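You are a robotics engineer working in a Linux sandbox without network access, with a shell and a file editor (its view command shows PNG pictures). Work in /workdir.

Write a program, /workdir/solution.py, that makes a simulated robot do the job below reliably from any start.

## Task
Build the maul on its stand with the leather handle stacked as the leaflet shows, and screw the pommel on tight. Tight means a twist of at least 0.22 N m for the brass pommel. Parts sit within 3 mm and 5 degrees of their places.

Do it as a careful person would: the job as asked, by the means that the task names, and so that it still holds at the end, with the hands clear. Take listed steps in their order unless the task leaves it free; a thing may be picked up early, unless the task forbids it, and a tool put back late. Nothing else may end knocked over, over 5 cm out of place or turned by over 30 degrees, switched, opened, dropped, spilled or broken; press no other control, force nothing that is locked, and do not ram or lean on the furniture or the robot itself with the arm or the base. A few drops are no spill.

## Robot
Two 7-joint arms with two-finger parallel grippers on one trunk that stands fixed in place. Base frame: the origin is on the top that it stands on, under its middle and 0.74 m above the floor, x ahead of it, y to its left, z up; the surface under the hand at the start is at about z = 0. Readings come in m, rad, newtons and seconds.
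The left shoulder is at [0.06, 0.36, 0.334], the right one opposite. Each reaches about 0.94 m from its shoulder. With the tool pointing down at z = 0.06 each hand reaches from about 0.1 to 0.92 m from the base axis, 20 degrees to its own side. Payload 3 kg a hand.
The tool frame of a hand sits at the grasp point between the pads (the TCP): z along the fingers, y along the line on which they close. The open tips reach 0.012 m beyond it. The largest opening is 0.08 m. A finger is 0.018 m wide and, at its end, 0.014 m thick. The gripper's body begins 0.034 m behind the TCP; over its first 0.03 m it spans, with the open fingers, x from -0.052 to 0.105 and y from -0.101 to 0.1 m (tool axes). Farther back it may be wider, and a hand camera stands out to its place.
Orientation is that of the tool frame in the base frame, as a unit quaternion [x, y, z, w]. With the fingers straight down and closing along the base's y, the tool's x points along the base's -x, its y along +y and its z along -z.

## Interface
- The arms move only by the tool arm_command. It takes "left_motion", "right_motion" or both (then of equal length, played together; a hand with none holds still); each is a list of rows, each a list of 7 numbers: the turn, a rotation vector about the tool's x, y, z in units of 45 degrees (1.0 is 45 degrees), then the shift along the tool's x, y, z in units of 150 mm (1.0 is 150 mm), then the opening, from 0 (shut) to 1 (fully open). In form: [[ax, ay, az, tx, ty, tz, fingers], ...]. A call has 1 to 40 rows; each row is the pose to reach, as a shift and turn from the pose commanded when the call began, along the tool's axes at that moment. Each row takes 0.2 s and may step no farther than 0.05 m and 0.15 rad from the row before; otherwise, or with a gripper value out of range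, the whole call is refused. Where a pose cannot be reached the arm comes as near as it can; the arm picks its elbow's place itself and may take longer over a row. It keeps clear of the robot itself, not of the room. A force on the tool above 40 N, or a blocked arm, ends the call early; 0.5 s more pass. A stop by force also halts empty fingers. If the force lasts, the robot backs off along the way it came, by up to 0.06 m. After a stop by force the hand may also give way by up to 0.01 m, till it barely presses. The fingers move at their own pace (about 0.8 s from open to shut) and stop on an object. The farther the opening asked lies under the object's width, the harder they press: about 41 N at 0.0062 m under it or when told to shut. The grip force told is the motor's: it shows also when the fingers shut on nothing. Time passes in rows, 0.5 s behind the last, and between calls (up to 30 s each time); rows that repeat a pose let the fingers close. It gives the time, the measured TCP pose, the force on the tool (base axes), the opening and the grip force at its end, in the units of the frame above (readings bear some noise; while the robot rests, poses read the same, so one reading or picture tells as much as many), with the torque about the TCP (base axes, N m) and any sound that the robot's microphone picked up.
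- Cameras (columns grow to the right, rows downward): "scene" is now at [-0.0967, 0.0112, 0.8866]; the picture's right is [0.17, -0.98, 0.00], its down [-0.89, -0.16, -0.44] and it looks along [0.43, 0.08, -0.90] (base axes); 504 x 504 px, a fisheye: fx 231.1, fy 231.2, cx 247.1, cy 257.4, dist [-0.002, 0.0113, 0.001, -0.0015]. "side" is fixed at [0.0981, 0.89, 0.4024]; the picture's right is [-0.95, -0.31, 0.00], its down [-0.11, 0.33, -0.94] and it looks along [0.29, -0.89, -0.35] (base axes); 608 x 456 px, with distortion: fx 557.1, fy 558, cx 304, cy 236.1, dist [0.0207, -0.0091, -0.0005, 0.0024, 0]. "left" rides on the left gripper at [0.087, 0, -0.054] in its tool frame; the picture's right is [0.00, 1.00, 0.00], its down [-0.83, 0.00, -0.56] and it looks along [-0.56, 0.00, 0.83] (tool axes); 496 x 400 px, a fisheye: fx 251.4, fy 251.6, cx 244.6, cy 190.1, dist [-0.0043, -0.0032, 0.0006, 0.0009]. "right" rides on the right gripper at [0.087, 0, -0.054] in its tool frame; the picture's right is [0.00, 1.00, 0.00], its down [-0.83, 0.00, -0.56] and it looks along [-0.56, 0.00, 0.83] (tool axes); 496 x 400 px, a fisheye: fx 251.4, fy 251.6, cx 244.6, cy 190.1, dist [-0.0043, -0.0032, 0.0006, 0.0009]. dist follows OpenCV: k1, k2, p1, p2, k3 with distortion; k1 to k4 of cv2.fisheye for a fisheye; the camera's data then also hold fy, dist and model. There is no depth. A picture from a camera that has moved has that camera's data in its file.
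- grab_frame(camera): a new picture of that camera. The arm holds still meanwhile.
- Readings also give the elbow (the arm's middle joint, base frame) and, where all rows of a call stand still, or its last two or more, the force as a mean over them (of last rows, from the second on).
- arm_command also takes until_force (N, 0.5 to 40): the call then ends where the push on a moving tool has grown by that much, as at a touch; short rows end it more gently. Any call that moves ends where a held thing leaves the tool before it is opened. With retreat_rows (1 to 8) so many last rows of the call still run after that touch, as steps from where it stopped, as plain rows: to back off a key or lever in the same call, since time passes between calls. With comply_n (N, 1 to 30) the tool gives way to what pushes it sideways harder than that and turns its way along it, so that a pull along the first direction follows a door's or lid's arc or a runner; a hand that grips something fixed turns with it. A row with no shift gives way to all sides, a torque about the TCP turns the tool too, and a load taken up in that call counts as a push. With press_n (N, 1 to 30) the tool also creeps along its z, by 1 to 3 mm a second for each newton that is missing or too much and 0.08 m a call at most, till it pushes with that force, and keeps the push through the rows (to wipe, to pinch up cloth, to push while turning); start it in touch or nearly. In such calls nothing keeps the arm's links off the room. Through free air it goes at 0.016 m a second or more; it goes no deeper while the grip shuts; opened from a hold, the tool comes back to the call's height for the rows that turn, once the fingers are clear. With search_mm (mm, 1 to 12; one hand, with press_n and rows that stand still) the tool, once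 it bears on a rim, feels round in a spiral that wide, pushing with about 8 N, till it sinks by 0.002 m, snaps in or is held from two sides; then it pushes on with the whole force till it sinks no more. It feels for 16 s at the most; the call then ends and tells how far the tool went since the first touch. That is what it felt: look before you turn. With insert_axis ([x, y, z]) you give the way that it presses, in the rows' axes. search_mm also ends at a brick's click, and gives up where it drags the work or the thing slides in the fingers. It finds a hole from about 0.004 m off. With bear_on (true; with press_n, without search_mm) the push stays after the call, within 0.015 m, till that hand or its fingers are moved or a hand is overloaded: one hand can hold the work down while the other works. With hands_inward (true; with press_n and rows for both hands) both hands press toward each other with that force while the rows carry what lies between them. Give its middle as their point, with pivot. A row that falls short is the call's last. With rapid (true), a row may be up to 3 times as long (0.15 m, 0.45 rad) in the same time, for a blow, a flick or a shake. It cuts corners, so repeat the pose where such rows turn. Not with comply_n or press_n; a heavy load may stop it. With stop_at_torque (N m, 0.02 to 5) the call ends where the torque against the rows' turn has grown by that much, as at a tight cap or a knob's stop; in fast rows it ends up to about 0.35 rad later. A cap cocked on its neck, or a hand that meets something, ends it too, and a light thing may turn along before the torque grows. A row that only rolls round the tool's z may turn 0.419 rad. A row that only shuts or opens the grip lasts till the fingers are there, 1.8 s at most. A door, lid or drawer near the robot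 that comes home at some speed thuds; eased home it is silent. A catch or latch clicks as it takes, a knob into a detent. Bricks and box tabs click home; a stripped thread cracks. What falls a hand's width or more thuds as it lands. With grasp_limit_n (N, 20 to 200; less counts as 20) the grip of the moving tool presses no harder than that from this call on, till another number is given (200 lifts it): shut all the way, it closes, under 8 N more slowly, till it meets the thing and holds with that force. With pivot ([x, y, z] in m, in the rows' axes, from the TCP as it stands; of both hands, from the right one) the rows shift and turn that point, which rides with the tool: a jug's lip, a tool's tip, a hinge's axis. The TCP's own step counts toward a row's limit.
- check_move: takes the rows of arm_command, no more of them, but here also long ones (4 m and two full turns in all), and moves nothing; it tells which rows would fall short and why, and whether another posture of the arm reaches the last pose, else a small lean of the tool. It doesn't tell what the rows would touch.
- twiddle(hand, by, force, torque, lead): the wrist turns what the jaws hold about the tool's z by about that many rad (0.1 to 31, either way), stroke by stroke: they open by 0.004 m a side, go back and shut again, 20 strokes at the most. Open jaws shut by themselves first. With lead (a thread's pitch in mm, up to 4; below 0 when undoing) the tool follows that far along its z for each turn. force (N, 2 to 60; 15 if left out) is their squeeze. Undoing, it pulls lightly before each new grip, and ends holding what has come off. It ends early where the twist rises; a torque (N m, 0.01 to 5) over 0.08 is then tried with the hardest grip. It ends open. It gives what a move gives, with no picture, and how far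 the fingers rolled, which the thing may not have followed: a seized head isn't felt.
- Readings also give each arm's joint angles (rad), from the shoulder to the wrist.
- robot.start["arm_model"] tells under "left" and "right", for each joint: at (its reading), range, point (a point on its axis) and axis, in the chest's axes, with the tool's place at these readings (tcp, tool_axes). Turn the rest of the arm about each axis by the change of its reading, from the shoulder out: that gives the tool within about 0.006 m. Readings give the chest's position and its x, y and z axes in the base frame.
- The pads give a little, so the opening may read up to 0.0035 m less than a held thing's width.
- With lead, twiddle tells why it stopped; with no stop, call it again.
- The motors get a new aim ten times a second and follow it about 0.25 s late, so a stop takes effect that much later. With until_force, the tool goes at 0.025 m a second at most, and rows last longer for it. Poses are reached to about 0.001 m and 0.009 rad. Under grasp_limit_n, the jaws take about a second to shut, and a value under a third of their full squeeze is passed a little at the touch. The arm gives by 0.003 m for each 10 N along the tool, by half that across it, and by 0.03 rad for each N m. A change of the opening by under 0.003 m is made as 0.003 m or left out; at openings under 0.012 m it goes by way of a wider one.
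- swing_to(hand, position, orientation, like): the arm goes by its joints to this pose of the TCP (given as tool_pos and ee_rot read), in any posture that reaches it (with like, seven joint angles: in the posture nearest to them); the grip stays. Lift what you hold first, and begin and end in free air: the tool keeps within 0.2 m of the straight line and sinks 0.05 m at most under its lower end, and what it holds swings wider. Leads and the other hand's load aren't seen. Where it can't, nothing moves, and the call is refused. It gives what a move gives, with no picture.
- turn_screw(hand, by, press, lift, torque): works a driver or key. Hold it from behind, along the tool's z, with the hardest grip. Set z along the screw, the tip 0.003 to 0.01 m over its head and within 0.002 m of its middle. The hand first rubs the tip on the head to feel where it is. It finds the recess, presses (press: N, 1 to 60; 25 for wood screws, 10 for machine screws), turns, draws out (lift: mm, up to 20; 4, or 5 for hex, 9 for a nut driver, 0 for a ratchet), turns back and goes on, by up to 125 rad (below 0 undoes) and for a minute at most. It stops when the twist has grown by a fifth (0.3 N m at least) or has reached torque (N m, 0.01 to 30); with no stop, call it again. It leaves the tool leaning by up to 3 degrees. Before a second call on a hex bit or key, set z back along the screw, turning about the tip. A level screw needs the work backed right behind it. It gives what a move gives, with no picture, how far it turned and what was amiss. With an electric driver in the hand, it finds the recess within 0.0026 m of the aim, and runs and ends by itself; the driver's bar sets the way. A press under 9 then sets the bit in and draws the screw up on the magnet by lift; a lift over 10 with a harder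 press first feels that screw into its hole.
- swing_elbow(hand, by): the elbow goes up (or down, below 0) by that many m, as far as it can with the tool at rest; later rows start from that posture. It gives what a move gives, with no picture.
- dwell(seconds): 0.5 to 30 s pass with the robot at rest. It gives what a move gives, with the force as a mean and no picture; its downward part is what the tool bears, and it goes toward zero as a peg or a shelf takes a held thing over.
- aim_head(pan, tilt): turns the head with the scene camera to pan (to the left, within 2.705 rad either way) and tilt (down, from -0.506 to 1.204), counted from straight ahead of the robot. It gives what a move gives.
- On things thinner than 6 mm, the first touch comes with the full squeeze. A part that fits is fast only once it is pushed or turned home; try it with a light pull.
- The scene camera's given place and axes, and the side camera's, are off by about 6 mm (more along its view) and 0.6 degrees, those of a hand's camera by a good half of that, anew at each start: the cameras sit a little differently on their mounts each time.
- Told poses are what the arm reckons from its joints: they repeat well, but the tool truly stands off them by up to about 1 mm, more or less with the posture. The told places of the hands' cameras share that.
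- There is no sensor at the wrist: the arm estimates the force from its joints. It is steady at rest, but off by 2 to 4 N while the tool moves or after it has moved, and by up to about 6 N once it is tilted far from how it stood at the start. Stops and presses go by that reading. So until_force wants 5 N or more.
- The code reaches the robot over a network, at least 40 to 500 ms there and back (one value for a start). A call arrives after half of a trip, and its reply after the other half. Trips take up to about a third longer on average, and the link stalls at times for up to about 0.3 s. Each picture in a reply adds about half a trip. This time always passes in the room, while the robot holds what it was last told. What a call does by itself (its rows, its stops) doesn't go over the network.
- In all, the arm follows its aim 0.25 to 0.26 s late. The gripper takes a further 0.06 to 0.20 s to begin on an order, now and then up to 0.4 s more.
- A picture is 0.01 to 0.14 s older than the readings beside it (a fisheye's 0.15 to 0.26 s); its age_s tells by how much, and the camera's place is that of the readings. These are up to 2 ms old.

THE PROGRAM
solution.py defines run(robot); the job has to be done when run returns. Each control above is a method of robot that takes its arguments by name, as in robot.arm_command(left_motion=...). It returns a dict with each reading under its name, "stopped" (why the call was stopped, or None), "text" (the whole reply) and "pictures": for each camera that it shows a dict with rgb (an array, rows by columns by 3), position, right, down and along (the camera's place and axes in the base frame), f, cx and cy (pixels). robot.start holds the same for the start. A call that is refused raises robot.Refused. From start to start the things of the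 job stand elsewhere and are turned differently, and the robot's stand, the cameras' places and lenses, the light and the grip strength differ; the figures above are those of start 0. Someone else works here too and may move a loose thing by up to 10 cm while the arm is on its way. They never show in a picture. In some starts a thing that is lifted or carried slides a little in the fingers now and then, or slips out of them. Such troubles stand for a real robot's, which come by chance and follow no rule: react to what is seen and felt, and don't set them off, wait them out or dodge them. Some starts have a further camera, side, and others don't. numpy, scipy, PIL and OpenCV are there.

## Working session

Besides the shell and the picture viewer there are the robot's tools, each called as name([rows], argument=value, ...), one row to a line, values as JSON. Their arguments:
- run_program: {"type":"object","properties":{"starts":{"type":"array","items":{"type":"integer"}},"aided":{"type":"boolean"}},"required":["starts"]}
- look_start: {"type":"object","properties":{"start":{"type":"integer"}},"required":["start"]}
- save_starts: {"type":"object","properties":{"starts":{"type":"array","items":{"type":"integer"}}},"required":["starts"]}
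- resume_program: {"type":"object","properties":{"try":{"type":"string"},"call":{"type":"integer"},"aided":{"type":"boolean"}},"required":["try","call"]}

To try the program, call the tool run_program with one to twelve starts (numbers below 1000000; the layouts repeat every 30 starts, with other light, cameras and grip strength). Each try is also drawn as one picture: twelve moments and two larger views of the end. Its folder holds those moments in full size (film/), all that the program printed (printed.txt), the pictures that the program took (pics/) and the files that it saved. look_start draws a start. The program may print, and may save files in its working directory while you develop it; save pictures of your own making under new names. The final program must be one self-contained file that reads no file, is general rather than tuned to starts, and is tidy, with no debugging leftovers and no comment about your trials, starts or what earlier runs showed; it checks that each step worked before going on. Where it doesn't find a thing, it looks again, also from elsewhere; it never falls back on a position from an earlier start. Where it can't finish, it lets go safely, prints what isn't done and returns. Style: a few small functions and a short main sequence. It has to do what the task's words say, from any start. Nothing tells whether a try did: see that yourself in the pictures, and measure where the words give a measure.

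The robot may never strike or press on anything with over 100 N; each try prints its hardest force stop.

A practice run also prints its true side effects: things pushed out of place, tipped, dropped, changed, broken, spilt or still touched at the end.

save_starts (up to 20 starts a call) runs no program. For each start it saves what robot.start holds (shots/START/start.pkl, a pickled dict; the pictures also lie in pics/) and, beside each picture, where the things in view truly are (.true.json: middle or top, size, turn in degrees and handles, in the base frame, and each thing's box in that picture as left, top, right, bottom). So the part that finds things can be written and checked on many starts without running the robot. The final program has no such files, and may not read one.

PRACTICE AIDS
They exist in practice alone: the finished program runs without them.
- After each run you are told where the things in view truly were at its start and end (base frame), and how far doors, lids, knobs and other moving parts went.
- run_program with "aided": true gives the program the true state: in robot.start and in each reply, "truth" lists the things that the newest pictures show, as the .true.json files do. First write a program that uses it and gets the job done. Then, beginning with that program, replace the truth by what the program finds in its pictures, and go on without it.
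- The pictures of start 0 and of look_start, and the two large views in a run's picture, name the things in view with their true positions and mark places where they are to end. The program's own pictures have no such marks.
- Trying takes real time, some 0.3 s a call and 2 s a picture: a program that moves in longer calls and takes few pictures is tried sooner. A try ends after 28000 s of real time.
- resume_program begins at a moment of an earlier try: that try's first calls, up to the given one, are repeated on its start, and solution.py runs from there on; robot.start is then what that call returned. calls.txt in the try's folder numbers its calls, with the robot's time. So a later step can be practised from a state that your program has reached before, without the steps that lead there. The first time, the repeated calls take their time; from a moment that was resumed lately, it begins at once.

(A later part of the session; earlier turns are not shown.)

```bash
cd /workdir && cat src/e_fit.py src/f_find.py
```

```text
# ---------------------------------------------------------------- fitting shapes to pictures

def circle(angles):
    return np.stack([np.cos(angles), np.sin(angles), 0 * angles], -1)


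def outline(shape, eye):
    """Points and directions of the edges that an eye sees on prisms (radius, bottom, top, sides) along z."""
    points, along = [], []
    for radius, bottom, top, sides in shape:
        count = 48 if radius > 0.01 else 24
        angles = (np.arange(count) + 0.5) * 2 * np.pi / count
        facing = angles - wrap(angles, 2 * np.pi / sides) if sides else angles
        rim = circle(angles) * (radius / np.cos(angles - facing))[:, None]
        front = ((eye - rim) * circle(facing)).sum(-1) > 0
        for z, open_to_view in {bottom: eye[2] < bottom, top: eye[2] > top}.items():
            seen = front & (top > bottom) | open_to_view
            points.append(rim[seen] + z * UP)
            along.append(circle(facing[seen] + np.pi / 2))
        if not sides and norm(eye[:2]) > radius:
            grazing = np.arctan2(eye[1], eye[0]) + np.array([-1, 1]) * np.arccos(radius / norm(eye[:2]))
            heights = np.arange(bottom + 0.002, top - 0.001, 0.004)
            points.append((radius * circle(grazing) + heights[:, None, None] * UP).reshape(-1, 3))
            along.append(np.tile(UP, (2 * len(heights), 1)))
    points, along = np.concatenate(points), np.concatenate(along)
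    ray, seen = eye - points, np.ones(len(points), bool)
    nearest = -(points[:, :2] * ray[:, :2]).sum(-1) / (norm(ray[:, :2]) ** 2 + 1e-12)
    for radius, bottom, top, _ in shape:
        enter, leave = np.sort(([[bottom], [top]] - points[:, 2]) / (ray[:, 2] + 1e-12), 0).clip(0, 1)
        passing = points[:, :2] + nearest.clip(enter, leave)[:, None] * ray[:, :2]
        seen &= (leave - enter < 1e-4) | (norm(passing) > radius - 3e-4)
    return points[seen], along[seen]


def contour(view, shape, p, R):
    """The shape's visible edge points in its own frame, and the edges' normals in the picture."""
    points, along = outline(shape, R.T @ (view.p - p))
    seen = view.shows(p + points @ R.T)
    points, along = points[seen], along[seen]
    tangent = unit(view.project(p + (points + 1e-4 * along) @ R.T) - view.project(p + points @ R.T))
    return points, tangent[:, ::-1] * (1, -1)


def contrast(view, pixels, normals):
    """How strongly the colour changes across an edge, from 0 toward 1."""
    a, b = view.sample(pixels + 0.8 * normals), view.sample(pixels - 0.8 * normals)
    step = norm(a - b) / np.sqrt(norm(a + b) + 60)
    return step / (step + 1.2)


def matches(view, shape, p, R, reach):
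    """For each edge point: its normal, where the picture's edge lies along that, and how much it counts."""
    points, normals = contour(view, shape, p, R)
    pixels, offsets = view.project(p + points @ R.T), np.linspace(-reach, reach, 21)
    strength = contrast(view, pixels[:, None] + offsets[:, None] * normals[:, None], normals[:, None])
    before, middle, after = strength[:, :-2], strength[:, 1:-1], strength[:, 2:]
    merit = middle * (middle > before) * (middle >= after) * (1 - 0.5 * (offsets[1:-1] / reach) ** 2)
    best = np.arange(len(points)), merit.argmax(1)
    between = 0.5 * (after - before)[best] / (2 * middle - after - before)[best].clip(1e-6)
    offset = offsets[1:-1][best[1]] + between.clip(-0.5, 0.5) * reach / 10
    return points, normals, (pixels * normals).sum(-1) + offset, merit[best]


def misses(view, found, p, R):
    points, normals, targets, _ = found
    return (view.project(p + points @ R.T) * normals).sum(-1) - targets


def adjust(model, shape, spread, reaches, first=None):
    """Numbers x, each about as large as its spread, that lay the shape on the edges; model(x) gives views, p and R."""
    x = np.zeros(len(spread))
    for reach in reaches:
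        views, p, R = model(x * spread)
        found, first = first or [matches(view, shape, p, R, reach) for view in views], None
        merit = np.concatenate([f[3] for f in found])

        def errors(x):
            views, p, R = model(x * spread)
            return np.concatenate([misses(view, f, p, R) for view, f in zip(views, found)])
        error, dx = errors(x), np.zeros(len(x))
        slope = np.array([errors(x + 0.01 * e) - error if s else 0 * error for e, s in zip(np.eye(len(x)), spread)]) * 100
        for _ in range(6):
            weight = merit / (1 + ((error + dx @ slope) / (0.3 * reach)) ** 2) * 2 / reach
            dx = -np.linalg.solve((slope * weight) @ slope.T + np.eye(len(x)), slope @ (weight * error) + x)
        x = x + dx
    return x * spread


def moved(p, R, x, axes=np.eye(3), pivot=0.0):
    """A pose shifted along the given axes, and turned about them at a pivot that lies that far up its z."""
    turned = Rotation.from_rotvec(axes @ x[3:6]).as_matrix() @ R
    return p + axes @ x[:3] + pivot * (R - turned)[:, 2], turned


def support(views, shape, p, R, shifts=np.zeros((1, 3))):
    """Mean contrast along the shape's edges, for each shift of it."""
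    total, count = np.zeros(len(shifts)), 5
    for view in views:
        points, normals = contour(view, shape, p, R)
        total += contrast(view, view.project(p + points @ R.T + shifts[:, None]), normals).sum(-1)
        count += len(points)
    return total / count


# ---------------------------------------------------------------- finding things

def ring(height):
    return [(0.0165, 0.0, height, 0), (0.0055, height, height, 0)]


# Colours against the mat's: hue and brightness, then their spreads.
COLOURS = {'mat': (0, 0, 0, .07, .07, .6), 'wood': (.33, -.16, .4, .045, .045, .5), 'blue': (-.03, .23, -.2, .08, .06, .5),
           'natural': (.46, -.2, .55, .04, .045, .45), 'tan': (.75, -.37, .1, .1, .16, .45), 'red': (1.2, .02, .2, .15, .08, .4),
           'turquoise': (-.66, .11, .08, .15, .06, .4), 'brass': (.41, -.62, .35, .06, .12, .6), 'black': (.24, .1, -.8, .07, .07, .25),
           'steel': (.18, .14, .45, .05, .04, .4), 'white': (.21, .045, .72, .04, .04, .3)}
# Each kind's colour and its prisms; one without height is a mere outline.
KINDS = {'stand': ('blue', [(0.0425, 0.025, 0.025, 0), (0.0225, 0.025, 0.025, 6)]),
         'rod': ('brass', [(0.022, 0.0, 0.009, 6), (0.005, 0.009, 0.205, 0), (0.004, 0.207, 0.207, 0)]),
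         'head': ('white', [(0.0275, 0.0, 0.069, 0), (0.0055, 0.07, 0.07, 0)]),
         'bolster': ('brass', [(0.021, 0.0, 0.0075, 0), (0.0055, 0.011, 0.011, 0)]),
         'pommel': ('brass', [(0.018, 0.0, 0.016, 0)]),
         'washer': ('steel', ring(0.003)),
         **{f'{colour} disc': (colour, ring(0.0118)) for colour in ('black', 'tan', 'natural')},
         **{f'{colour} spacer': (colour, ring(0.005)) for colour in ('turquoise', 'red')}}
# Height, inner and outer radius, weight of the clutter around and least score of the colour patches unlike a disc's.
PATCHES = {'white': (0.07, 0.007, 0.025, 0.6, 0.25), 'brass': (0.017, 0.0, 0.018, 0.25, 0.13), 'blue': (0.018, 0.044, 0.056, 0.6, 0.25)}
ROD_WIDTHS = {'shaft': 0.01, 'neck': 0.01, 'rim': 0.048, 'faces': 0.009}
BOARD, PEG, CELL = 0.009, 0.017, 0.002


@dataclass(eq=False)
class Thing:
    """Something on the bench: the middle of its underside, its axes and how well it was seen."""
    kind: str
    p: np.ndarray
    R: np.ndarray = field(default_factory=lambda: np.eye(3))
    score: float = 0.0
    extra: tuple = ()
    taken_by: str = 'shaft'
    cramped: bool = False

    colour = property(lambda self: KINDS[self.kind][0])
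    shape = property(lambda self: [*KINDS[self.kind][1], *self.extra])
    radius = property(lambda self: self.shape[0][0])
    width = property(lambda self: ROD_WIDTHS[self.taken_by] if self.kind == 'rod' else 2 * self.radius)
    height = property(lambda self: self.shape[-1][2])
    axis = property(lambda self: self.R[:, 2])
    tilt = property(lambda self: np.arccos(self.R[2, 2].clip(-1, 1)))
    top = property(lambda self: self.p + self.height * self.axis)
    lies = property(lambda self: self.tilt > 0.8)

    def balls(self):
        return np.concatenate([balls(self.p + low * self.axis, self.p + high * self.axis, 2 + int((high - low) / 0.015), radius)
                               for radius, low, high, _ in self.shape if high > low])

    def posts(self):
        x, y, z, radius = self.balls().T
        return np.c_[x, y, radius, z + radius * np.sin(self.tilt)]

    def within(self, p, R):
        """The thing, given in the base frame, in the frame (p, R)."""
        return replace(self, p=R.T @ (self.p - p), R=R.T @ self.R)

    def out_of(self, p, R):
        """The thing, given in the frame (p, R), in the base frame."""
        return replace(self, p=p + R @ self.p, R=R @ self.R)


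def brightness(view, rgb):
    return np.log((rgb.max(-1, keepdims=True) + 4).clip(1) / (view.mat[1] + 4))


def colour_gaps(view, rgb):
    """How far colours in a picture lie from each named one; glare counts as steel and as white."""
    table = np.array(list(COLOURS.values()), np.float32)
    features = np.concatenate([hue(rgb) - hue(view.mat), brightness(view, rgb)], -1)
    gaps = sum(((features[..., k, None] - table[:, k]) / table[:, 3 + k]) ** 2 for k in range(3))
    return np.where((rgb.min(-1, keepdims=True) > 225) & np.isin(list(COLOURS), ('steel', 'white')), 0, gaps)


def top_colour(view, part):
    """How far the colour of a part's top lies from each named one."""
    points = part.p + part.shape[0][2] * part.axis + 0.7 * part.radius * circle(np.arange(60)) @ part.R.T
    rgb = view.colours(points[view.shows(points)])
    return dict(zip(COLOURS, colour_gaps(view, np.median(rgb, 0)))) if len(rgb) else dict.fromkeys(COLOURS, np.inf)


def colour_maps(views, room, grid):
    """For each colour, the share of the views that show it at the grid's points, with their brightness; and where any view sees."""
    votes, weights = np.zeros(grid.shape[:2] + (len(COLOURS) + 1,), np.float32), np.zeros(grid.shape[:2], np.float32)
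    for view in views:
        seen = (unit(view.p - grid)[..., 2] > 0.5) & ~room.hides(view.p, grid)
        seen[seen] = view.shows(grid[seen])
        rgb = view.colours(grid[seen])
        gaps, weight = colour_gaps(view, rgb), (view.p[2] / norm(view.p - grid[seen])) ** 4
        votes[seen] += weight[:, None] * np.c_[gaps <= gaps.min(-1, keepdims=True).clip(0, 16), brightness(view, rgb)]
        weights[seen] += weight
    return dict(zip([*COLOURS, 'brightness'], np.moveaxis(votes, -1, 0) / (weights + 1e-6))), weights > 0


def sightings(views, room, colours, middle=(0, 0), reach=1.0):
    """For each colour, its patches of a part's size with bare bench around them: (score, point), the best first."""
    cells = np.arange(-45, 46) * CELL
    radius, maps, found = np.hypot(*np.meshgrid(cells, cells)), {}, {}
    for colour in colours:
        z, inner, outer, weight, least = PATCHES.get(colour, (0.017, 0.006, 0.016, 0.6, 0.3))
        grid = room.grid(z, middle, reach)
        if z not in maps:
            maps[z] = *colour_maps(views, room, grid), room.holds(grid)
        shares, seen, allowed = maps[z]
        inside, around = (inner <= radius) & (radius < outer), abs(radius - 1.35 * outer - 0.005) < 0.004
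        clutter = 0.5 + 0.5 * seen - shares['mat'] - shares['wood'] + shares[colour]
        score = cv2.filter2D(shares[colour], -1, inside / inside.sum()) - weight * cv2.filter2D(clutter, -1, around / around.sum())
        score, found[colour] = cv2.GaussianBlur(score, None, 1) * allowed, []
        while score.max() > least and len(found[colour]) < 5:
            point = grid.reshape(-1, 3)[score.argmax()]
            found[colour].append((score.max(), point))
            score[norm(grid - point) < 1.9 * outer] = 0
    return found


def holes(views, room):
    """Points where the pictures show a dark spot with a brighter ring round it."""
    grid = room.grid(PEG)
    light = colour_maps(views, room, grid)[0]['brightness']
    depth = (cv2.erode(light, cv2.circle(np.zeros((11, 11), np.uint8), (5, 5), 5, 1)) - light) * room.holds(grid)
    return grid[(depth > 0.25) & (depth == cv2.dilate(depth, np.ones((15, 15))))]


def refine(views, thing, spread, axes=np.eye(3), pivot=0.0, reaches=(4, 3, 2, 1.5)):
    """The thing, its pose adjusted to the pictures' edges within the given spreads of shift and turn."""
    x = adjust(lambda x: (views, *moved(thing.p, thing.R, x, axes, pivot)), thing.shape, np.array(spread), reaches)
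    p, R = moved(thing.p, thing.R, x, axes, pivot)
    return replace(thing, p=p, R=R, score=support(views, thing.shape, p, R)[0])


def best_shift(views, thing, reach, step, axes=np.eye(3)):
    """The thing, shifted along the first two axes to where the pictures bear it out best."""
    steps = np.arange(-reach, reach + 1e-6, step)
    shifts = plane(steps, steps, 0.0).reshape(-1, 3) @ axes.T
    scores = support(views, thing.shape, thing.p, thing.R, shifts)
    return replace(thing, p=thing.p + shifts[scores.argmax()], score=scores.max())


def best(things):
    return max(things, key=lambda thing: thing.score)


def ranked(things):
    return sorted(things, key=lambda thing: -thing.score)


def fit_rod(shop, views, rod):
    """The rod whose brass foot was seen near its place, standing or lying."""
    guesses = [replace(rod, p=np.r_[rod.p[:2], z], R=turn(2, yaw)) for z in (0.0, BOARD, RIM) for yaw in np.radians([0, 20, 40])]
    across = np.linspace(-0.009, 0.009, 13)[:, None]
    for tilt, z in product(np.radians([88, 95, 103, 111]), {0.0, min(shop.ground(rod.p), SOCKET)}):
        lying = [replace(rod, p=np.r_[rod.p[:2], z + 0.023] - 0.0045 * R[:, 2], R=R)
                 for R in turn(2, np.radians(np.arange(0, 360, 3))) @ turn(1, tilt)]
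        guesses += ranked(replace(g, score=support(views, g.shape[1:], g.p, g.R, across * g.R[:, 1]).max()) for g in lying)[:2]
    guesses = ranked(best_shift(views, guess, 0.012, 0.0015) for guess in guesses)
    return best(refine(views, guess, [.004, .004, .002, .05, .05, .2]) for guess in guesses[:5])


def fit_stand(views, stand):
    guesses = [replace(stand, p=np.r_[stand.p[:2], 0.0], R=turn(2, yaw)) for yaw in np.radians(np.arange(0, 60, 10))]
    return refine(views, best(best_shift(views, guess, 0.009, 0.0015) for guess in guesses), [.004, .004, 0, 0, 0, .1])


def hollow_on_top(views, part):
    """Whether a part with a blind hole has that hole in the face that its axis points to."""
    view = max(views, key=lambda view: abs(unit(view.p - part.p) @ part.axis))
    sees_top = (view.p - part.p) @ part.axis > 0
    face = part.top if sees_top else part.p
    rim = brightness(view, view.colours(face + 0.01 * circle(YAWS) @ part.R.T))
    NOTE('hollow', sees_top, np.percentile(rim, 25) - brightness(view, view.colours(face))[0])
    return (np.percentile(rim, 25) - brightness(view, view.colours(face))[0] > 0.12) == sees_top


def fit_part(shop, views, part):
    """A round part seen near its place: flat on the mat, a board or a peg, leaning on a board's edge, or standing on its rim."""
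    eye = views[0].p
    step = norm(eye - part.p) / 170

    def guess(R, lift, rise=part.height):
        seen = eye + (part.p - eye) * (eye[2] - lift - rise * R[2, 2]) / (eye[2] - part.p[2])
        return best_shift(views, replace(part, p=seen - rise * R[:, 2], R=R), 8 * step, step)
    flat = best(refine(views, guess(np.eye(3), z), [.002, .002, .001, .01, .01, 0]) for z in (0.0, BOARD, PEG))
    leaning = ranked(guess(turn(2, yaw) @ turn(1, tilt), part.radius * np.sin(tilt)) for yaw in YAWS[::3] for tilt in (0.28, 0.5))
    leaning = best(refine(views, guess, [.003, .003, .003, .15, .15, 0]) for guess in leaning[:4])
    at_edge = np.ptp(shop.ground(leaning.p + (part.radius + 0.003) * circle(YAWS))) > 0
    flat = leaning if leaning.tilt > 0.0035 / part.radius and leaning.score > flat.score + (0.01 if at_edge else 0.06) else flat
    if part.shape[0][2] < 0.01 or flat.score > 0.55:
        return flat
    rolled = ranked(guess(turn(2, yaw) @ turn(1, np.pi / 2), shop.ground(part.p) + part.radius, part.height / 2) for yaw in YAWS[:12])
    rolled = best(refine(views, guess, [.003, .003, .001, .02, .02, .15]) for guess in rolled[:2])
    if hollow_on_top(views, rolled) if part.kind == 'pommel' else rolled.axis @ (shop.maul.p - rolled.p) < 0:
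        rolled = replace(rolled, p=rolled.top, R=rolled.R @ turn(0, np.pi))
    NOTE('rolled', part.kind, flat.score, rolled.score, rolled.p)
    return rolled if rolled.score > max(flat.score + 0.04, 0.45) else flat


def fit(shop, views, thing):
    """The thing as the nearest pictures show it, close to its given place."""
    views = sorted((view for view in views if view.shows(thing.p[None])[0]), key=lambda view: norm(view.p - thing.p))[:3]
    fitter = fit_stand if thing.kind == 'stand' else partial(fit_rod if thing.kind == 'rod' else fit_part, shop)
    return fitter(views, thing) if views else thing


def identify(shop, views, patches, kinds):
    """The parts of these kinds that best explain the patches of their colour; doubtful discs are left out."""
    patches = patches[:len(kinds) + 1]
    fits = [{kind: fit(shop, views, Thing(kind, point)) for kind in set(kinds)} for _, point in patches]
    merits = [{kind: thing.score + 0.3 * score for kind, thing in one.items()} for one, (score, _) in zip(fits, patches)]
    slots = kinds + [None] * (len(patches) - len(kinds))
    chosen = max(permutations(slots, len(patches)), key=lambda order: sum(merit.get(kind, 0) for merit, kind in zip(merits, order)))
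    things = [replace(one[kind], score=merit[kind]) for one, merit, kind in zip(fits, merits, chosen) if kind]
    return [thing for thing in things if thing.score > 0.63 or thing.lies or 'disc' not in thing.kind]


def washed_out(shop, views, kind):
    """The disc of that kind, if any, among the unknown things with a hole: sheen may hide the colour of a leaning one."""
    known, discs = np.array([thing.p for thing in [shop.maul, *shop.loose]]), []
    for point in holes(views, shop.room):
        if norm((known - point)[:, :2]).min() > 0.025:
            disc = fit(shop, views, Thing(kind, point))
            gaps = top_colour(min(views, key=lambda view: norm(view.p - point) + ~view.shows(point[None])[0]), disc)
            NOTE('hole', disc, gaps[disc.colour] ** 0.5)
            discs.append(replace(disc, score=disc.score - 0.02 * gaps[disc.colour] ** 0.5))
    return [disc for disc in ranked(discs)[:1] if disc.score > 0.45]
```

```bash
cd /workdir && cat src/g_shop.py src/h_hold.py
```

```text
# ---------------------------------------------------------------- the bench and what is on it

LEAFLET = ['rod', 'head', 'bolster', 'black disc', 'turquoise spacer', 'tan disc', 'natural disc', 'red spacer', 'tan disc',
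           'red spacer', 'natural disc', 'tan disc', 'turquoise spacer', 'black disc', 'washer', 'pommel']
SOCKET, RIM, TIP, PITCH = 0.018, 0.025, 0.225, 0.0015
TWIST = 0.22 + 0.15  # what is asked for, and the most that the wrist's reading may be off


class Shop:
    """The robot, and what it knows of the bench."""

    def __init__(self, robot):
        self.robot, self.readings = robot, dict(robot.start)
        self.room = find_room(robot)
        self.arms = self.left, self.right = Arm(self, 'left'), Arm(self, 'right')
        self.maul, self.level, self.built, self.screwed = Thing('stand', np.zeros(3)), SOCKET, [], 0.0
        self.loose, self.surveyed, self.heights, self.bare, self.attempt = [], False, None, None, 0

    def call(self, name, **arguments):
        try:
            reply = getattr(self.robot, name)(**arguments)
        except self.robot.Refused as refusal:
            raise Blocked(str(refusal)) from None
        self.readings.update(reply)
        for arm in self.arms:
            if arm.held and arm.read('width') < 0.6 * arm.held.width:
                kind, arm.held = arm.held.kind, None
                raise Trouble(f'the {kind} slipped out of the fingers')
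        return reply

    def posts(self, but=None):
        """Upright cylinders that hold all things on the bench."""
        x, y, _ = self.maul.p
        maul = [(x, y, 0.06, RIM), (x, y, 0.028, self.level), (x, y, 0.006, TIP if self.built else RIM)]
        if not self.surveyed:
            return np.array([(0.35, 0.0, 1.0, TIP)])
        return np.concatenate([thing.posts() for thing in self.loose if thing is not but] + [maul] * (but is not self.maul) + [np.zeros((0, 4))])

    def cells(self, points):
        """Where points lie in the maps of the bench."""
        cells = ((points[..., :2] - self.room.grid(0.0)[0, 0, :2]) / CELL).round().astype(int).clip(0, np.subtract(self.heights.shape, 1))
        return cells[..., 0], cells[..., 1]

    def ground(self, points):
        return self.heights[self.cells(points)]

    def lacks(self, kind):
        """Whether fewer parts of that kind are known to lie about than the maul still needs."""
        return sum(thing.kind == kind for thing in self.loose) < LEAFLET[len(self.built):].count(kind)

    def add(self, kind):
        """Note that a part has come to rest on the maul; rings of one width count as one cylinder."""
        prisms = [(radius, self.level + low, self.level + high, sides) for radius, low, high, sides in KINDS[kind][1]]
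        below = self.maul.extra
        if below and below[-2][0] == prisms[0][0]:
            below, prisms[0] = below[:-2], (*below[-2][:2], *prisms[0][2:])
        self.maul = replace(self.maul, extra=(*below, *prisms))
        self.level = prisms[0 if kind == 'rod' else -1][2]
        self.built.append(kind)

    def chart(self, views):
        """Map the heights of the boards and the stand, and how far the bare mat reaches round each place."""
        grid = self.room.grid(BOARD)
        shares = colour_maps(views, self.room, grid)[0]
        self.heights = np.zeros(grid.shape[:2], np.float32)
        for colour, height, area in (('wood', BOARD, 2500), ('blue', RIM, 1000)):
            patches = cv2.morphologyEx((shares[colour] > 0.5).astype(np.uint8), cv2.MORPH_OPEN, np.ones((3, 3)))
            for edge in cv2.findContours(patches, cv2.RETR_EXTERNAL, cv2.CHAIN_APPROX_SIMPLE)[0]:
                if cv2.contourArea(edge) > area:
                    cv2.fillConvexPoly(self.heights, cv2.convexHull(edge), height)
        self.heights = cv2.dilate(self.heights, np.ones((3, 3)))
        bare = cv2.morphologyEx((shares['mat'] > 0.5).astype(np.uint8), cv2.MORPH_CLOSE, np.ones((4, 4)))
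        self.bare = CELL * cv2.distanceTransform(bare, cv2.DIST_L2, 3)

    def take_stock(self, views):
        """Find the stand and the parts that are still loose."""
        stands = sightings(views, self.room, ['blue'])['blue']
        if not stands:
            raise Trouble('the stand is not in view')
        self.maul = fit(self, views, replace(self.maul, p=stands[0][1]))
        views = [view.behind(self.maul.balls()) for view in views] if self.built else views
        self.chart(views)
        wanted = LEAFLET[len(self.built):]
        self.loose, self.surveyed = [], True
        for colour, found in sightings(views, self.room, {KINDS[kind][0] for kind in wanted}).items():
            found = [(score, point) for score, point in found if not self.built or norm((point - self.maul.p)[:2]) > 0.05]
            self.loose += identify(self, views, found, [kind for kind in wanted if KINDS[kind][0] == colour])
        for kind in wanted:
            if 'disc' in kind and self.lacks(kind):
                self.loose += washed_out(self, views, kind)


def raise_hands(shop):
    """Draw the hands straight up from the work, and bring the arms to rest."""
    for arm in shop.arms:
        if arm.p[2] < TIP + 0.05:
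            arm.move(np.r_[arm.p[:2], TIP + 0.06])
    for arm in shop.arms:
        arm.swing(arm.rest)


def survey(shop, offset=0.0):
    """Look the whole bench over with the hands' cameras; gives each arm's pictures."""
    left, right = shop.room.left, shop.room.right
    aims = {shop.left: [(0.5, left - 0.22), (0.3, left - 0.13), (0.3, left - 0.42)],
            shop.right: [(0.33, right + 0.22), (0.17, -0.14), (0.4, right + 0.48), (0.58, right + 0.22)]}
    shop.surveyed = False
    views = {arm: [arm.look_at(np.r_[point + offset * RANDOM.normal(size=2), 0.0], 0.39) for point in aims[arm]] for arm in shop.arms}
    shop.take_stock(sum(views.values(), []))
    return views


def agree_on(stand, views):
    """The shift and turn of their camera on its mount that make pictures agree on the stand."""
    def model(x):
        return [view.mounted(x[6:]) for view in views], *moved(stand.p, stand.R, x)
    alone = [fit_stand([view], best_shift([view], stand, 0.018, 0.0012)) for view in views]
    first = [matches(view, stand.shape, one.p, stand.R, 3) for view, one in zip(views, alone)]
    x = adjust(model, stand.shape, np.array([.006, .006, .001, 0, 0, .08] + [.003] * 3 + [.006] * 3), (6, 4, 3, 2, 1.5, 1.5), first)
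    return x[6:], replace(stand, **dict(zip('pR', model(x)[1:])))


def calibrate(shop, arm, views):
    """Find how a hand's camera sits on its mount, from the stand seen from several sides; gives the pictures put right."""
    sign = np.sign(arm.shoulder[1])
    close = [arm.look_at(shop.maul.p + RIM * UP, 0.18, (-sign * yaw, lean)) for yaw, lean in ((1.5, 0.0), (0.5, 0.75), (-0.7, 0.0), (0.3, -0.15))]
    mount, stand = agree_on(shop.maul, close + views)
    scores = [support([view.mounted(mount)], stand.shape, stand.p, stand.R)[0] for view in close]
    NOTE('calib', arm.side, mount * 1e3, stand, scores)
    if min(scores) < 0.4:
        raise Trouble('the pictures of the stand do not agree')
    arm.mount += mount
    return [view.mounted(mount) for view in views]


def prepare(shop):
    views = survey(shop)
    views = sum((calibrate(shop, arm, views[arm]) for arm in shop.arms[::-1]), [])
    shop.room = trace_room(views)
    shop.take_stock(views)


# ---------------------------------------------------------------- picking up and setting down

LEANS = np.radians([0, 15, 30, 40, 48, 55, 62, 70, 78, 86])
DEPTHS = {'rod': 0.018, 'head': 0.008, 'pommel': 0.002}
# Places along a lying rod; angles between it and the fingers, with the camera toward its tip (above 0) or its foot; rolls about it.
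SIDE_GRIPS = {'shaft': ((0.07, 0.085, 0.1, 0.12), (80, 87, -66, -75), (0,)),
              'neck': ((0.035, 0.045, 0.055), (90, 98, 106, -90, -98, -106), (0, 13, -13)),
              'rim': ((0.0045,), (*range(90, 155, 8), *range(-90, -145, -8)), (0,))}
HOVER, PLAY, HEEL = 0.05, 0.014, np.array([-0.0515, 0, -0.044])


def finger_ends(width, p, R):
    """Points on the finger tips, shut on that width and opened from it."""
    across = width / 2 + np.linspace(0, PLAY / 2 + 0.014, 4)
    points = np.meshgrid(np.linspace(-0.009, 0.009, 5), np.r_[across, -across], (0.012, 0.006, 0.0), 0.0)
    return placed(np.reshape(points, (4, -1)).T, p, R)[..., :3]


def top_grips(thing):
    """Tool poses that take a standing thing from above, and their costs."""
    yaws, leans = pairs(YAWS, LEANS)
    back = (0.012 * np.sin(leans) - 0.009 * np.cos(leans)).clip(0)[:, None] * circle(yaws) @ thing.R.T
    cost = (14 if thing.kind == 'pommel' else 1.5) * leans ** 2
    return thing.top - DEPTHS.get(thing.kind, -0.001) * thing.axis + back, thing.R @ tool(yaws, leans), cost


def side_grips(rod):
    """Tool poses that take the lying rod, and their costs; only one that is taken by the shaft can be stood up at once."""
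    frame = turn(2, np.arctan2(rod.axis[1], rod.axis[0])) @ turn(1, rod.tilt)
    if rod.taken_by == 'faces':
        rolls, flips = pairs(np.radians([0, 15, -15, 30, -30]), (np.pi / 2, -np.pi / 2))
        R = frame @ turn(2, rolls) @ turn(1, np.pi / 2) @ turn(2, flips)
        return rod.p + 0.0045 * rod.axis - 0.019 * R[..., 2], R, 5 + rolls ** 2
    along, leans, rolls = np.array(list(product(*SIDE_GRIPS[rod.taken_by]))).T
    cost = 15 * along + 0.04 * abs(rolls) + {'shaft': 4 * (leans < 0) * (along < 0.09), 'neck': 4, 'rim': 6}[rod.taken_by]
    R = frame @ turn(2, np.radians(rolls)) @ tool(np.pi * (leans > 0), np.radians(leans))
    return rod.p + along[:, None] * rod.axis, R, cost


def rim_grips(part):
    """Tool poses that take a part which stands on its rim, the camera toward its top, and their costs."""
    leans, rolls = pairs(LEANS[-3:], np.radians([0, 15, -15]))
    R = turn(2, np.arctan2(part.axis[1], part.axis[0])) @ turn(1, part.tilt) @ turn(2, rolls) @ tool(np.pi, leans)
    return np.tile(part.p + (part.height / 2 + 0.002) * part.axis, (len(R), 1)), R, leans + 2 * abs(rolls)


def lies_low(shop, thing):
    """Whether a thin part lies flat on the bench, so that the finger tips have to touch that."""
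    return not thing.lies and thing.tilt < 0.1 and thing.top[2] - shop.ground(thing.p) < 0.0065


def grips(shop, thing):
    """The grips on a thing, raised till the hand clears the bench: poses and costs."""
    p, R, cost = (top_grips if not thing.lies else side_grips if thing.kind == 'rod' else rim_grips)(thing)
    way = UP if thing.lies else thing.axis
    gap, least = (0.0004, 0.0) if lies_low(shop, thing) else (0.002, 0.0035)
    ends = finger_ends(thing.width, p, R)
    corners = np.concatenate([ends, (p + R @ HEEL)[:, None]], 1)
    lift = (shop.ground(corners) + gap - corners[..., 2]).max(-1).clip(0) / way[2]
    rim = thing.height if thing.kind == 'rod' else thing.shape[0][2]
    hold = (0.011 if thing.lies else rim - ((ends - thing.p) @ way).min(-1)) - lift
    good = hold > least
    return (p + lift[:, None] * way)[good], R[good], (cost + 300 * (0.01 - hold).clip(0))[good]


def way_in(thing, R):
    """The direction in which the hand comes to a thing: along the fingers, or from above where room is short."""
    return unit(R[..., 2, 1, None] * R[..., 1] - UP) if thing.cramped else R[..., 2]


def way_out(shop, thing, R):
    """Two shifts from the grip by which a thing is lifted; a rod that lies into the rack is drawn back, then taken away from the shoulder."""
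    over = max(thing.top[1] - shop.room.left - 0.07, 0)
    back = -over * thing.axis - 0.03 * way_in(thing, R)
    return back, back + (0.06 * (over > 0), 0, 0.06)


def plan_pick(shop, arm, thing):
    """An arm's ranked postures for a first look at a thing, and the poses over each grip."""
    p, R, cost = grips(shop, thing)
    hover = p - HOVER * way_in(thing, R)
    aside = hover + 0.03 * UP + 0.055 * unit((arm.shoulder + (0.35, 0, 0) - thing.p) * (1, 1, 0))
    careful = thing.lies and shop.attempt < 2
    stops = [hover, p] + [p + shift for shift in way_out(shop, thing, R) if careful]
    return arm.choose(aside, R, stops - aside, shop.posts(thing), fingers(thing.width + PLAY), cost, -0.005), hover, R


def approach(shop, thing):
    """Bring the better placed hand over a thing; gives the arm and two pictures from different places."""
    plans, arms = [], sorted(shop.arms, key=lambda arm: norm(arm.shoulder - thing.p))
    holds = ROD_WIDTHS if thing.lies and thing.kind == 'rod' else ['shaft']
    for thing.cramped, arm, thing.taken_by in product((False, True), arms, holds):
        if min((plan[0] for plan in plans), default=np.inf) > (4.5 if thing.lies else 1.5) + 5 * thing.cramped:
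            choices, hover, R = plan_pick(shop, arm, thing)
            cost = choices[0][0] + 1.5 * (arms.index(arm) + thing.cramped) if choices else np.inf
            plans.append((cost, arm, thing.taken_by, thing.cramped, choices, hover, R))
    _, arm, thing.taken_by, thing.cramped, choices, hover, R = min(plans, key=lambda plan: plan[0])
    k = arm.take_up(choices)
    views = [arm.look()]
    arm.opening = min(thing.width + 0.04, 0.08)
    arm.reach(hover[k], R[k])
    return arm, [arm.look()] + views


def recognise(shop, thing, views):
    """Bring a loose thing's pose up to date from close pictures, the newest first; tells whether they agree on it."""
    def agreement(guess):
        return min(support([view], guess.shape, guess.p, guess.R)[0] for view in views)
    if thing.lies:
        points, guess = [], best_shift(views, thing, 0.006, 0.001)
        guesses = [refine(views, guess, [.003, .003, .002, .03, .03, .03], reaches=(8, 6, 4, 3, 2))]
    else:
        others = np.array([other.p for other in [shop.maul, *shop.loose] if other is not thing])
        points = [point for _, point in sightings(views[:1], shop.room, [thing.colour], thing.p[:2], 0.16)[thing.colour]]
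        points = sorted((point for point in points if norm((others - point)[:, :2]).min() > 0.025), key=lambda point: norm(point - thing.p))[:1]
        guesses = [fit(shop, views, replace(thing, p=point)) for point in [thing.p if thing.kind == 'rod' else thing.top, *points]]
    seen = max(guesses, key=agreement)
    agreed = agreement(seen) > 0.3
    NOTE('seen', thing.kind, seen, views, thing, agreement(seen))
    if not agreed and not points:
        raise Trouble(f'the {thing.kind} is not where it was')
    seen = seen if agreed else fit(shop, views[:1], replace(thing, p=points[0]))
    thing.p, thing.R = seen.p, seen.R
    return agreed


def pick(shop, thing):
    """Take a loose thing and lift it; gives the arm that holds it."""
    for _ in range(4):
        arm, views = approach(shop, thing)
        if not recognise(shop, thing, views):
            continue
        p, R, cost = grips(shop, thing)
        spin = angle_between(R, arm.R)
        near = np.nonzero((spin < 0.3) & (norm(p - HOVER * way_in(thing, R) - arm.p) < 0.025))[0]
        ahead = 0.03 * way_in(thing, R[near])
        choices = arm.choose(p[near] - ahead, R[near], [ahead], shop.posts(thing), fingers(thing.width + PLAY), (cost + 3 * spin)[near], -0.007, True)
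        if choices:
            break
    else:
        raise Trouble(f'no grip on the {thing.kind}')
    p, R = p[near[choices[0][1]]], R[near[choices[0][1]]]
    arm.opening = thing.width + PLAY
    arm.reach(p - 0.03 * way_in(thing, R), R)
    arm.reach(p, R, step=0.005, until_force=8)
    if lies_low(shop, thing):
        arm.move(p - 0.002 * UP, step=0.001, until_force=5)
    width = arm.grip(0.0)
    if not -0.0055 < width - thing.width < 0.003:
        arm.grip(min(max(width, thing.width) + PLAY, 0.08))
        raise Trouble(f'the fingers did not get the {thing.kind}')
    arm.held = thing.within(arm.p, arm.R)
    arm.held.p[1] = 0
    shop.loose.remove(thing)
    for shift in way_out(shop, thing, R):
        arm.move(p + shift, step=0.015)
    return arm


def carrying(held, p, R):
    """The tool poses that give a held thing these poses."""
    R = R @ held.R.T
    return p - R @ held.p, R


def resting_places(shop, arm, tilt):
    """Tool poses that leave the held thing on a free spot of the mat, upright or lying, where it is easy to take again."""
    spots = shop.room.grid(0.0)[::15, ::15]
    spots = spots[(shop.bare[shop.cells(spots)] > 0.04) & shop.room.holds(spots, 0.07)]
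    spots, yaws = pairs(spots[::len(spots) // 50 + 1], YAWS[::2])
    R = turn(2, yaws) @ turn(1, tilt)
    p = spots + 0.022 * np.sin(tilt) * UP
    body = placed(Thing(arm.held.kind, np.zeros(3)).balls(), p, R)
    hand = placed(np.array([[-0.11 * np.sin(tilt), 0, 0.07 if tilt else 0.2, 0.1]]), p, R)
    spare = np.minimum.reduce([gap for part in (body, hand) for gap in (shop.room.gap(part), post_gap(part, np.r_[shop.posts(), TRUNK]))])
    shoulder = (arm.shoulder - spots) * (1, 1, 0)
    cost = 25 * (0.07 - spare).clip(0) + 15 * (0.35 - norm(shoulder)).clip(0) - (R[..., 2] * unit(shoulder)).sum(-1)
    cost += 150 * (0.035 - shop.bare[shop.cells(body)].min(-1)).clip(0)
    return *carrying(arm.held, p[spare > 0.015], R[spare > 0.015]), cost[spare > 0.015]


def release(arm, depth):
    """Lower what a hand holds till it touches, by that depth at the most, and open the fingers."""
    arm.move(arm.p - min(depth, lowest(placed(GRIPPER, arm.p, arm.R)) - 0.002) * UP, step=0.002, until_force=6)
    arm.grip(min(arm.held.width + 0.03, 0.08))


def set_down(shop, arm):
    """Leave what a hand holds on a free spot of the mat: upright, but lying if it is a rod that is not held by its shaft."""
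    held = arm.held
    spots, R, cost = resting_places(shop, arm, np.radians(95) * (held.taken_by != 'shaft'))
    lift = np.maximum(0.002 - finger_ends(held.width, spots, R)[..., 2].min(-1), 0.004 - lowest(placed(GRIPPER, spots, R))).clip(0)
    p, away = spots + lift[:, None] * UP, 0.03 * UP - 0.05 * R[..., 2]
    k = arm.take_up(arm.choose(p + 0.06 * UP, R, [-0.06 * UP, away - 0.06 * UP], hand=fingers(held.width + PLAY), cost=cost))
    arm.reach(p[k] + 0.02 * UP, R[k])
    release(arm, 0.028)
    shop.loose.append(held.out_of(spots[k], R[k]))
    arm.move(arm.p + away[k], step=0.015)


def fetch(shop, kind):
    """Get a part of that kind into a hand, another one at each attempt; a rod or head that lies is stood up first."""
    for _ in range(4):
        things = ranked(thing for thing in shop.loose if thing.kind == kind)
        if not things:
            raise Trouble(f'no {kind} in view')
        thing = things[shop.attempt % len(things)]
        arm = pick(shop, thing)
        if not thing.lies or kind not in ('rod', 'head'):
            return arm
        set_down(shop, arm)
    raise Trouble(f'the {kind} does not stand')
```

```bash
cd /workdir && cat src/i_build.py src/z_main.py
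```

```text
# ---------------------------------------------------------------- building

def in_hand(arm, view):
    """The held part as a picture shows it: where it was gripped, unless it has slid down or tipped between the pads."""
    held = arm.held.out_of(arm.p, arm.R)
    across = unit(np.cross(arm.R[:, 1], held.axis))
    axes = np.c_[across, np.cross(held.axis, across), held.axis]
    pivot, give = min((arm.p - held.p) @ held.axis, held.height), min(0.0015 / held.height, 0.025)
    slide = 11 + 1000 * DEPTHS.get(held.kind, 0)
    shifts = np.mgrid[-2.1:2.2:0.7, -2:2.1:0.5, -slide:2.1:1].reshape(3, -1).T / 1000
    guesses = []
    for tip in range(-4, 5):
        p, R = moved(held.p, held.R, np.array([0, 0, 0, 0, give * tip, 0]), axes, pivot)
        doubts = abs(shifts) @ (8, 4, 3) + 0.01 * abs(tip)
        scores = support([view], held.shape, p, R, shifts @ axes.T) - doubts
        k = scores.argmax()
        guesses.append((replace(held, p=p + axes @ shifts[k], R=R, score=scores[k]), doubts[k]))
    guesses = sorted(guesses, key=lambda guess: -guess[0].score)[:3]
    fits = [(refine([view], guess, [.0005, .0005, .0005, .3 * give, .3 * give, .03], axes, pivot), doubt) for guess, doubt in guesses]
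    seen = max(fits, key=lambda one: one[0].score - one[1])[0]
    if seen.kind != 'rod':
        seen.p = seen.p + axes @ (axes.T @ (held.top - seen.top) * (0.5, 1, 0))
    return seen


def measure(shop, arm):
    """From one picture, bring up to date how the part sits in the fingers and where the maul stands."""
    view = arm.look()
    held = in_hand(arm, view)
    view = view.behind(held.balls())
    maul = refine([view], best_shift([view], shop.maul, 0.006, 0.001), [.002, .002, 0, 0, 0, .02 * (not shop.built)])
    NOTE('measure', arm, view, held, maul)
    NOTE('prior', arm.held.out_of(arm.p, arm.R))
    if min(held.score, maul.score) < 0.27:
        raise Trouble(f'the {held.kind} or the stand is not where it should be')
    arm.held, shop.maul = held.within(arm.p, arm.R), maul


def upright(shop, arm):
    """The turn of the held part that is nearest to its present one and fits the stand."""
    R = shop.maul.R @ turn(2, np.radians(np.arange(0, 360, 60 if arm.held.kind == 'rod' else 1)))
    return R[angle_between(R, arm.R @ arm.held.R).argmin()]


def present(shop, arm, mouth, depth):
    """Hold the part a little over and beyond the place where it goes on, so that the camera sees both."""
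    held = arm.held
    turns = shop.maul.R @ turn(2, YAWS[::4] if held.kind == 'rod' else YAWS)
    p, R = carrying(held, shop.maul.p + (mouth + 0.015) * UP, turns)
    aside = 0.025 * (held.kind == 'rod') * UP - (held.radius + 0.028) * unit(R[..., 0] * (1, 1, 0))
    arm.take_up(arm.choose(p + aside, R, [-aside, -aside - (depth + 0.015) * UP], shop.posts(shop.maul), fingers(held.width + PLAY)))


def drop_height(shop, arm):
    """How low the held part's underside may go, for the fingers and the palm to stay clear."""
    p, R = carrying(arm.held, np.zeros(3), np.eye(3))
    if arm.held.kind in ('rod', 'pommel'):
        return shop.level - 0.002 * (arm.held.kind == 'rod')
    return max(shop.level + 0.0015 - min(finger_ends(arm.held.width, p, R)[:, 2].min(), 0), TIP - 0.025 - p[2])


def put_on(shop, arm):
    """Lower the held part into the socket or onto the rod, feeling round if it meets the rim."""
    mouth, step, sunk = (TIP, 0.0025, 0.004) if shop.built else (RIM, 0.0012, 0.002)
    for _ in range(2):
        present(shop, arm, mouth, mouth - drop_height(shop, arm))
        measure(shop, arm)
        p, R = carrying(arm.held, shop.maul.p, upright(shop, arm))
        arm.reach(p + (mouth + 0.015) * UP, R)
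        rim = mouth
        for shift in [0.0, *(step * circle(np.arange(6) * np.pi / 3)), 0.0]:
            arm.move(p + shift + (mouth + 0.006) * UP, R)
            arm.move(p + shift + drop_height(shop, arm) * UP, R, step=0.002, until_force=6)
            NOTE('lowered', arm.held.kind, (arm.p - p) * 1e3, arm.read('contact_force'))
            rim = max(rim, arm.p[2] - p[2])
            if arm.p[2] - p[2] < rim - sunk:
                return
        arm.reach(p + (mouth + 0.015) * UP, R)
    raise Trouble(f'the {arm.held.kind} does not go on')


def sits_right(shop, view, kind):
    """Whether the rod stands down in the socket, or the top of the stack has this part's colour rather than the last one's."""
    if kind == 'rod':
        down, up = [best_shift([view], Thing(kind, shop.maul.p + z * UP, shop.maul.R), 0.002, 0.0005) for z in (SOCKET, RIM)]
        NOTE('seat', view, down, up)
        return down.score > max(up.score - 0.05, 0.27)
    part = Thing(kind, shop.maul.p + shop.level * UP)
    gaps = top_colour(view, part)
    NOTE('top', kind, view, gaps[part.colour], gaps[KINDS[shop.built[-1]][0]], min(gaps, key=gaps.get))
    return gaps[part.colour] < gaps[KINDS[shop.built[-1]][0]]


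def on_stack(shop, arm, kind):
    return sits_right(shop, arm.look_at(shop.maul.p + TIP * UP, 0.15), kind)


def build_on(shop, kind):
    """Fetch the next part and put it on the maul, unless it has already slipped from the fingers onto that."""
    if not (shop.attempt and shop.built and shop.lacks(kind) and on_stack(shop, shop.right, kind)):
        arm = fetch(shop, kind)
        put_on(shop, arm)
        arm.grip(min(arm.held.width + 0.02, 0.08))
        arm.move(np.r_[arm.p[:2], TIP + 0.05])
        if not sits_right(shop, arm.look(), kind) and not on_stack(shop, arm, kind):
            raise Trouble(f'the {kind} is not on the stack')
    shop.add(kind)


def grip_pommel(shop):
    """Put the better placed hand round the pommel from straight above, aiming by its camera."""
    R, p = tool(YAWS), shop.maul.p + (TIP + 0.06) * UP
    plans = [(arm.choose(np.tile(p, (len(R), 1)), R, [-0.06 * UP], shop.posts(shop.maul)), arm) for arm in shop.arms]
    choices, arm = min(plans, key=lambda plan: plan[0][0][0] if plan[0] else np.inf)
    R = R[arm.take_up(choices)]
    arm.grip(0.05)
    views = [arm.look()]
    arm.reach(p - 0.025 * UP, R)
    views.append(arm.look())
    guesses = [best_shift(views, Thing('pommel', shop.maul.p + (TIP - depth) * UP), 0.004, 0.0005) for depth in (0.003, 0.006, 0.009, 0.012)]
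    pommel = refine(views, best(guesses), [.002, .002, .002, .03, .03, 0])
    NOTE('pommel', views, pommel)
    if pommel.score < 0.3:
        raise Trouble('the pommel is not on the rod')
    arm.reach(pommel.top - 0.002 * UP, R, step=0.004, until_force=8)
    return arm


def roll(arm, angle, **options):
    """Turn the hand about the rod till its last joint stands at that angle; shut fingers follow the thread down.

    Gives how far it turned, and whether the twist stopped it."""
    lead, before = PITCH / (2 * np.pi) * (arm.opening == 0), arm.q[6]
    angle -= before * arm.sign[6]
    parts = np.linspace(0, angle, int(abs(angle) / 0.4) + 2)[1:]
    rows = [[0, 0, part / (np.pi / 4), 0, 0, part * lead / 0.15, arm.opening / 0.08] for part in parts]
    reply = arm.shop.call('arm_command', **{f'{arm.side}_motion': rows}, **options)
    return abs(arm.q[6] - before), 'torque' in (reply['stopped'] or '')


def tighten(shop):
    """Run the pommel down its thread, till it has stopped the hand three times running with more than the twist asked for."""
    arm, stops = grip_pommel(shop), 0
    for _ in range(16):
        roll(arm, -2.2)
        if not 0.03 < arm.grip(0.0) < 0.039:
            raise Trouble('the fingers did not get the pommel')
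        turned, stopped = roll(arm, 2.2, stop_at_torque=TWIST)
        NOTE('stroke', turned, stopped, arm.read('grasp_force'), arm.p)
        arm.grip(0.046)
        shop.screwed, stops = shop.screwed + turned, (stops + 1) * stopped
        if stops == 3 and shop.screwed < 12:
            raise Trouble('the pommel binds on its thread')
        if stops == 3:
            return
    raise Trouble('the pommel does not come tight')


# ---------------------------------------------------------------- the job

def let_go(shop):
    """Set down whatever a hand still holds, right below it if there is no way to a free spot, and take the hands away."""
    for arm in shop.arms:
        try:
            if arm.held:
                arm.move(arm.p + 0.04 * UP)
                set_down(shop, arm)
        except Trouble as trouble:
            print(trouble)
        if arm.held:
            release(arm, arm.p[2])
        elif arm.opening < 0.02:
            arm.grip(0.05)
    raise_hands(shop)


def persist(shop, step, *arguments):
    """Do a step; if it fails, clear the hands, look at the bench anew and try again."""
    for attempt in range(4):
        shop.attempt = attempt
        try:
            if attempt:
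                let_go(shop)
                survey(shop, 0.02 * (attempt - 1))
            return step(shop, *arguments)
        except Trouble as trouble:
            print(f'{trouble}; trying again' if attempt < 3 else trouble)
    raise Trouble('giving up')


def run(robot):
    shop = None
    try:
        shop = Shop(robot)
        persist(shop, prepare)
        for kind in LEAFLET:
            persist(shop, build_on, kind)
        persist(shop, tighten)
        print('The maul is built and its pommel is tight.')
    except Trouble as trouble:
        left = LEAFLET[len(shop.built):] if shop else LEAFLET
        print(f'{trouble}. Not done:', ', '.join([*left, 'tightening the pommel']))
    try:
        if shop:
            let_go(shop)
    except Trouble as trouble:
        print(trouble)
```

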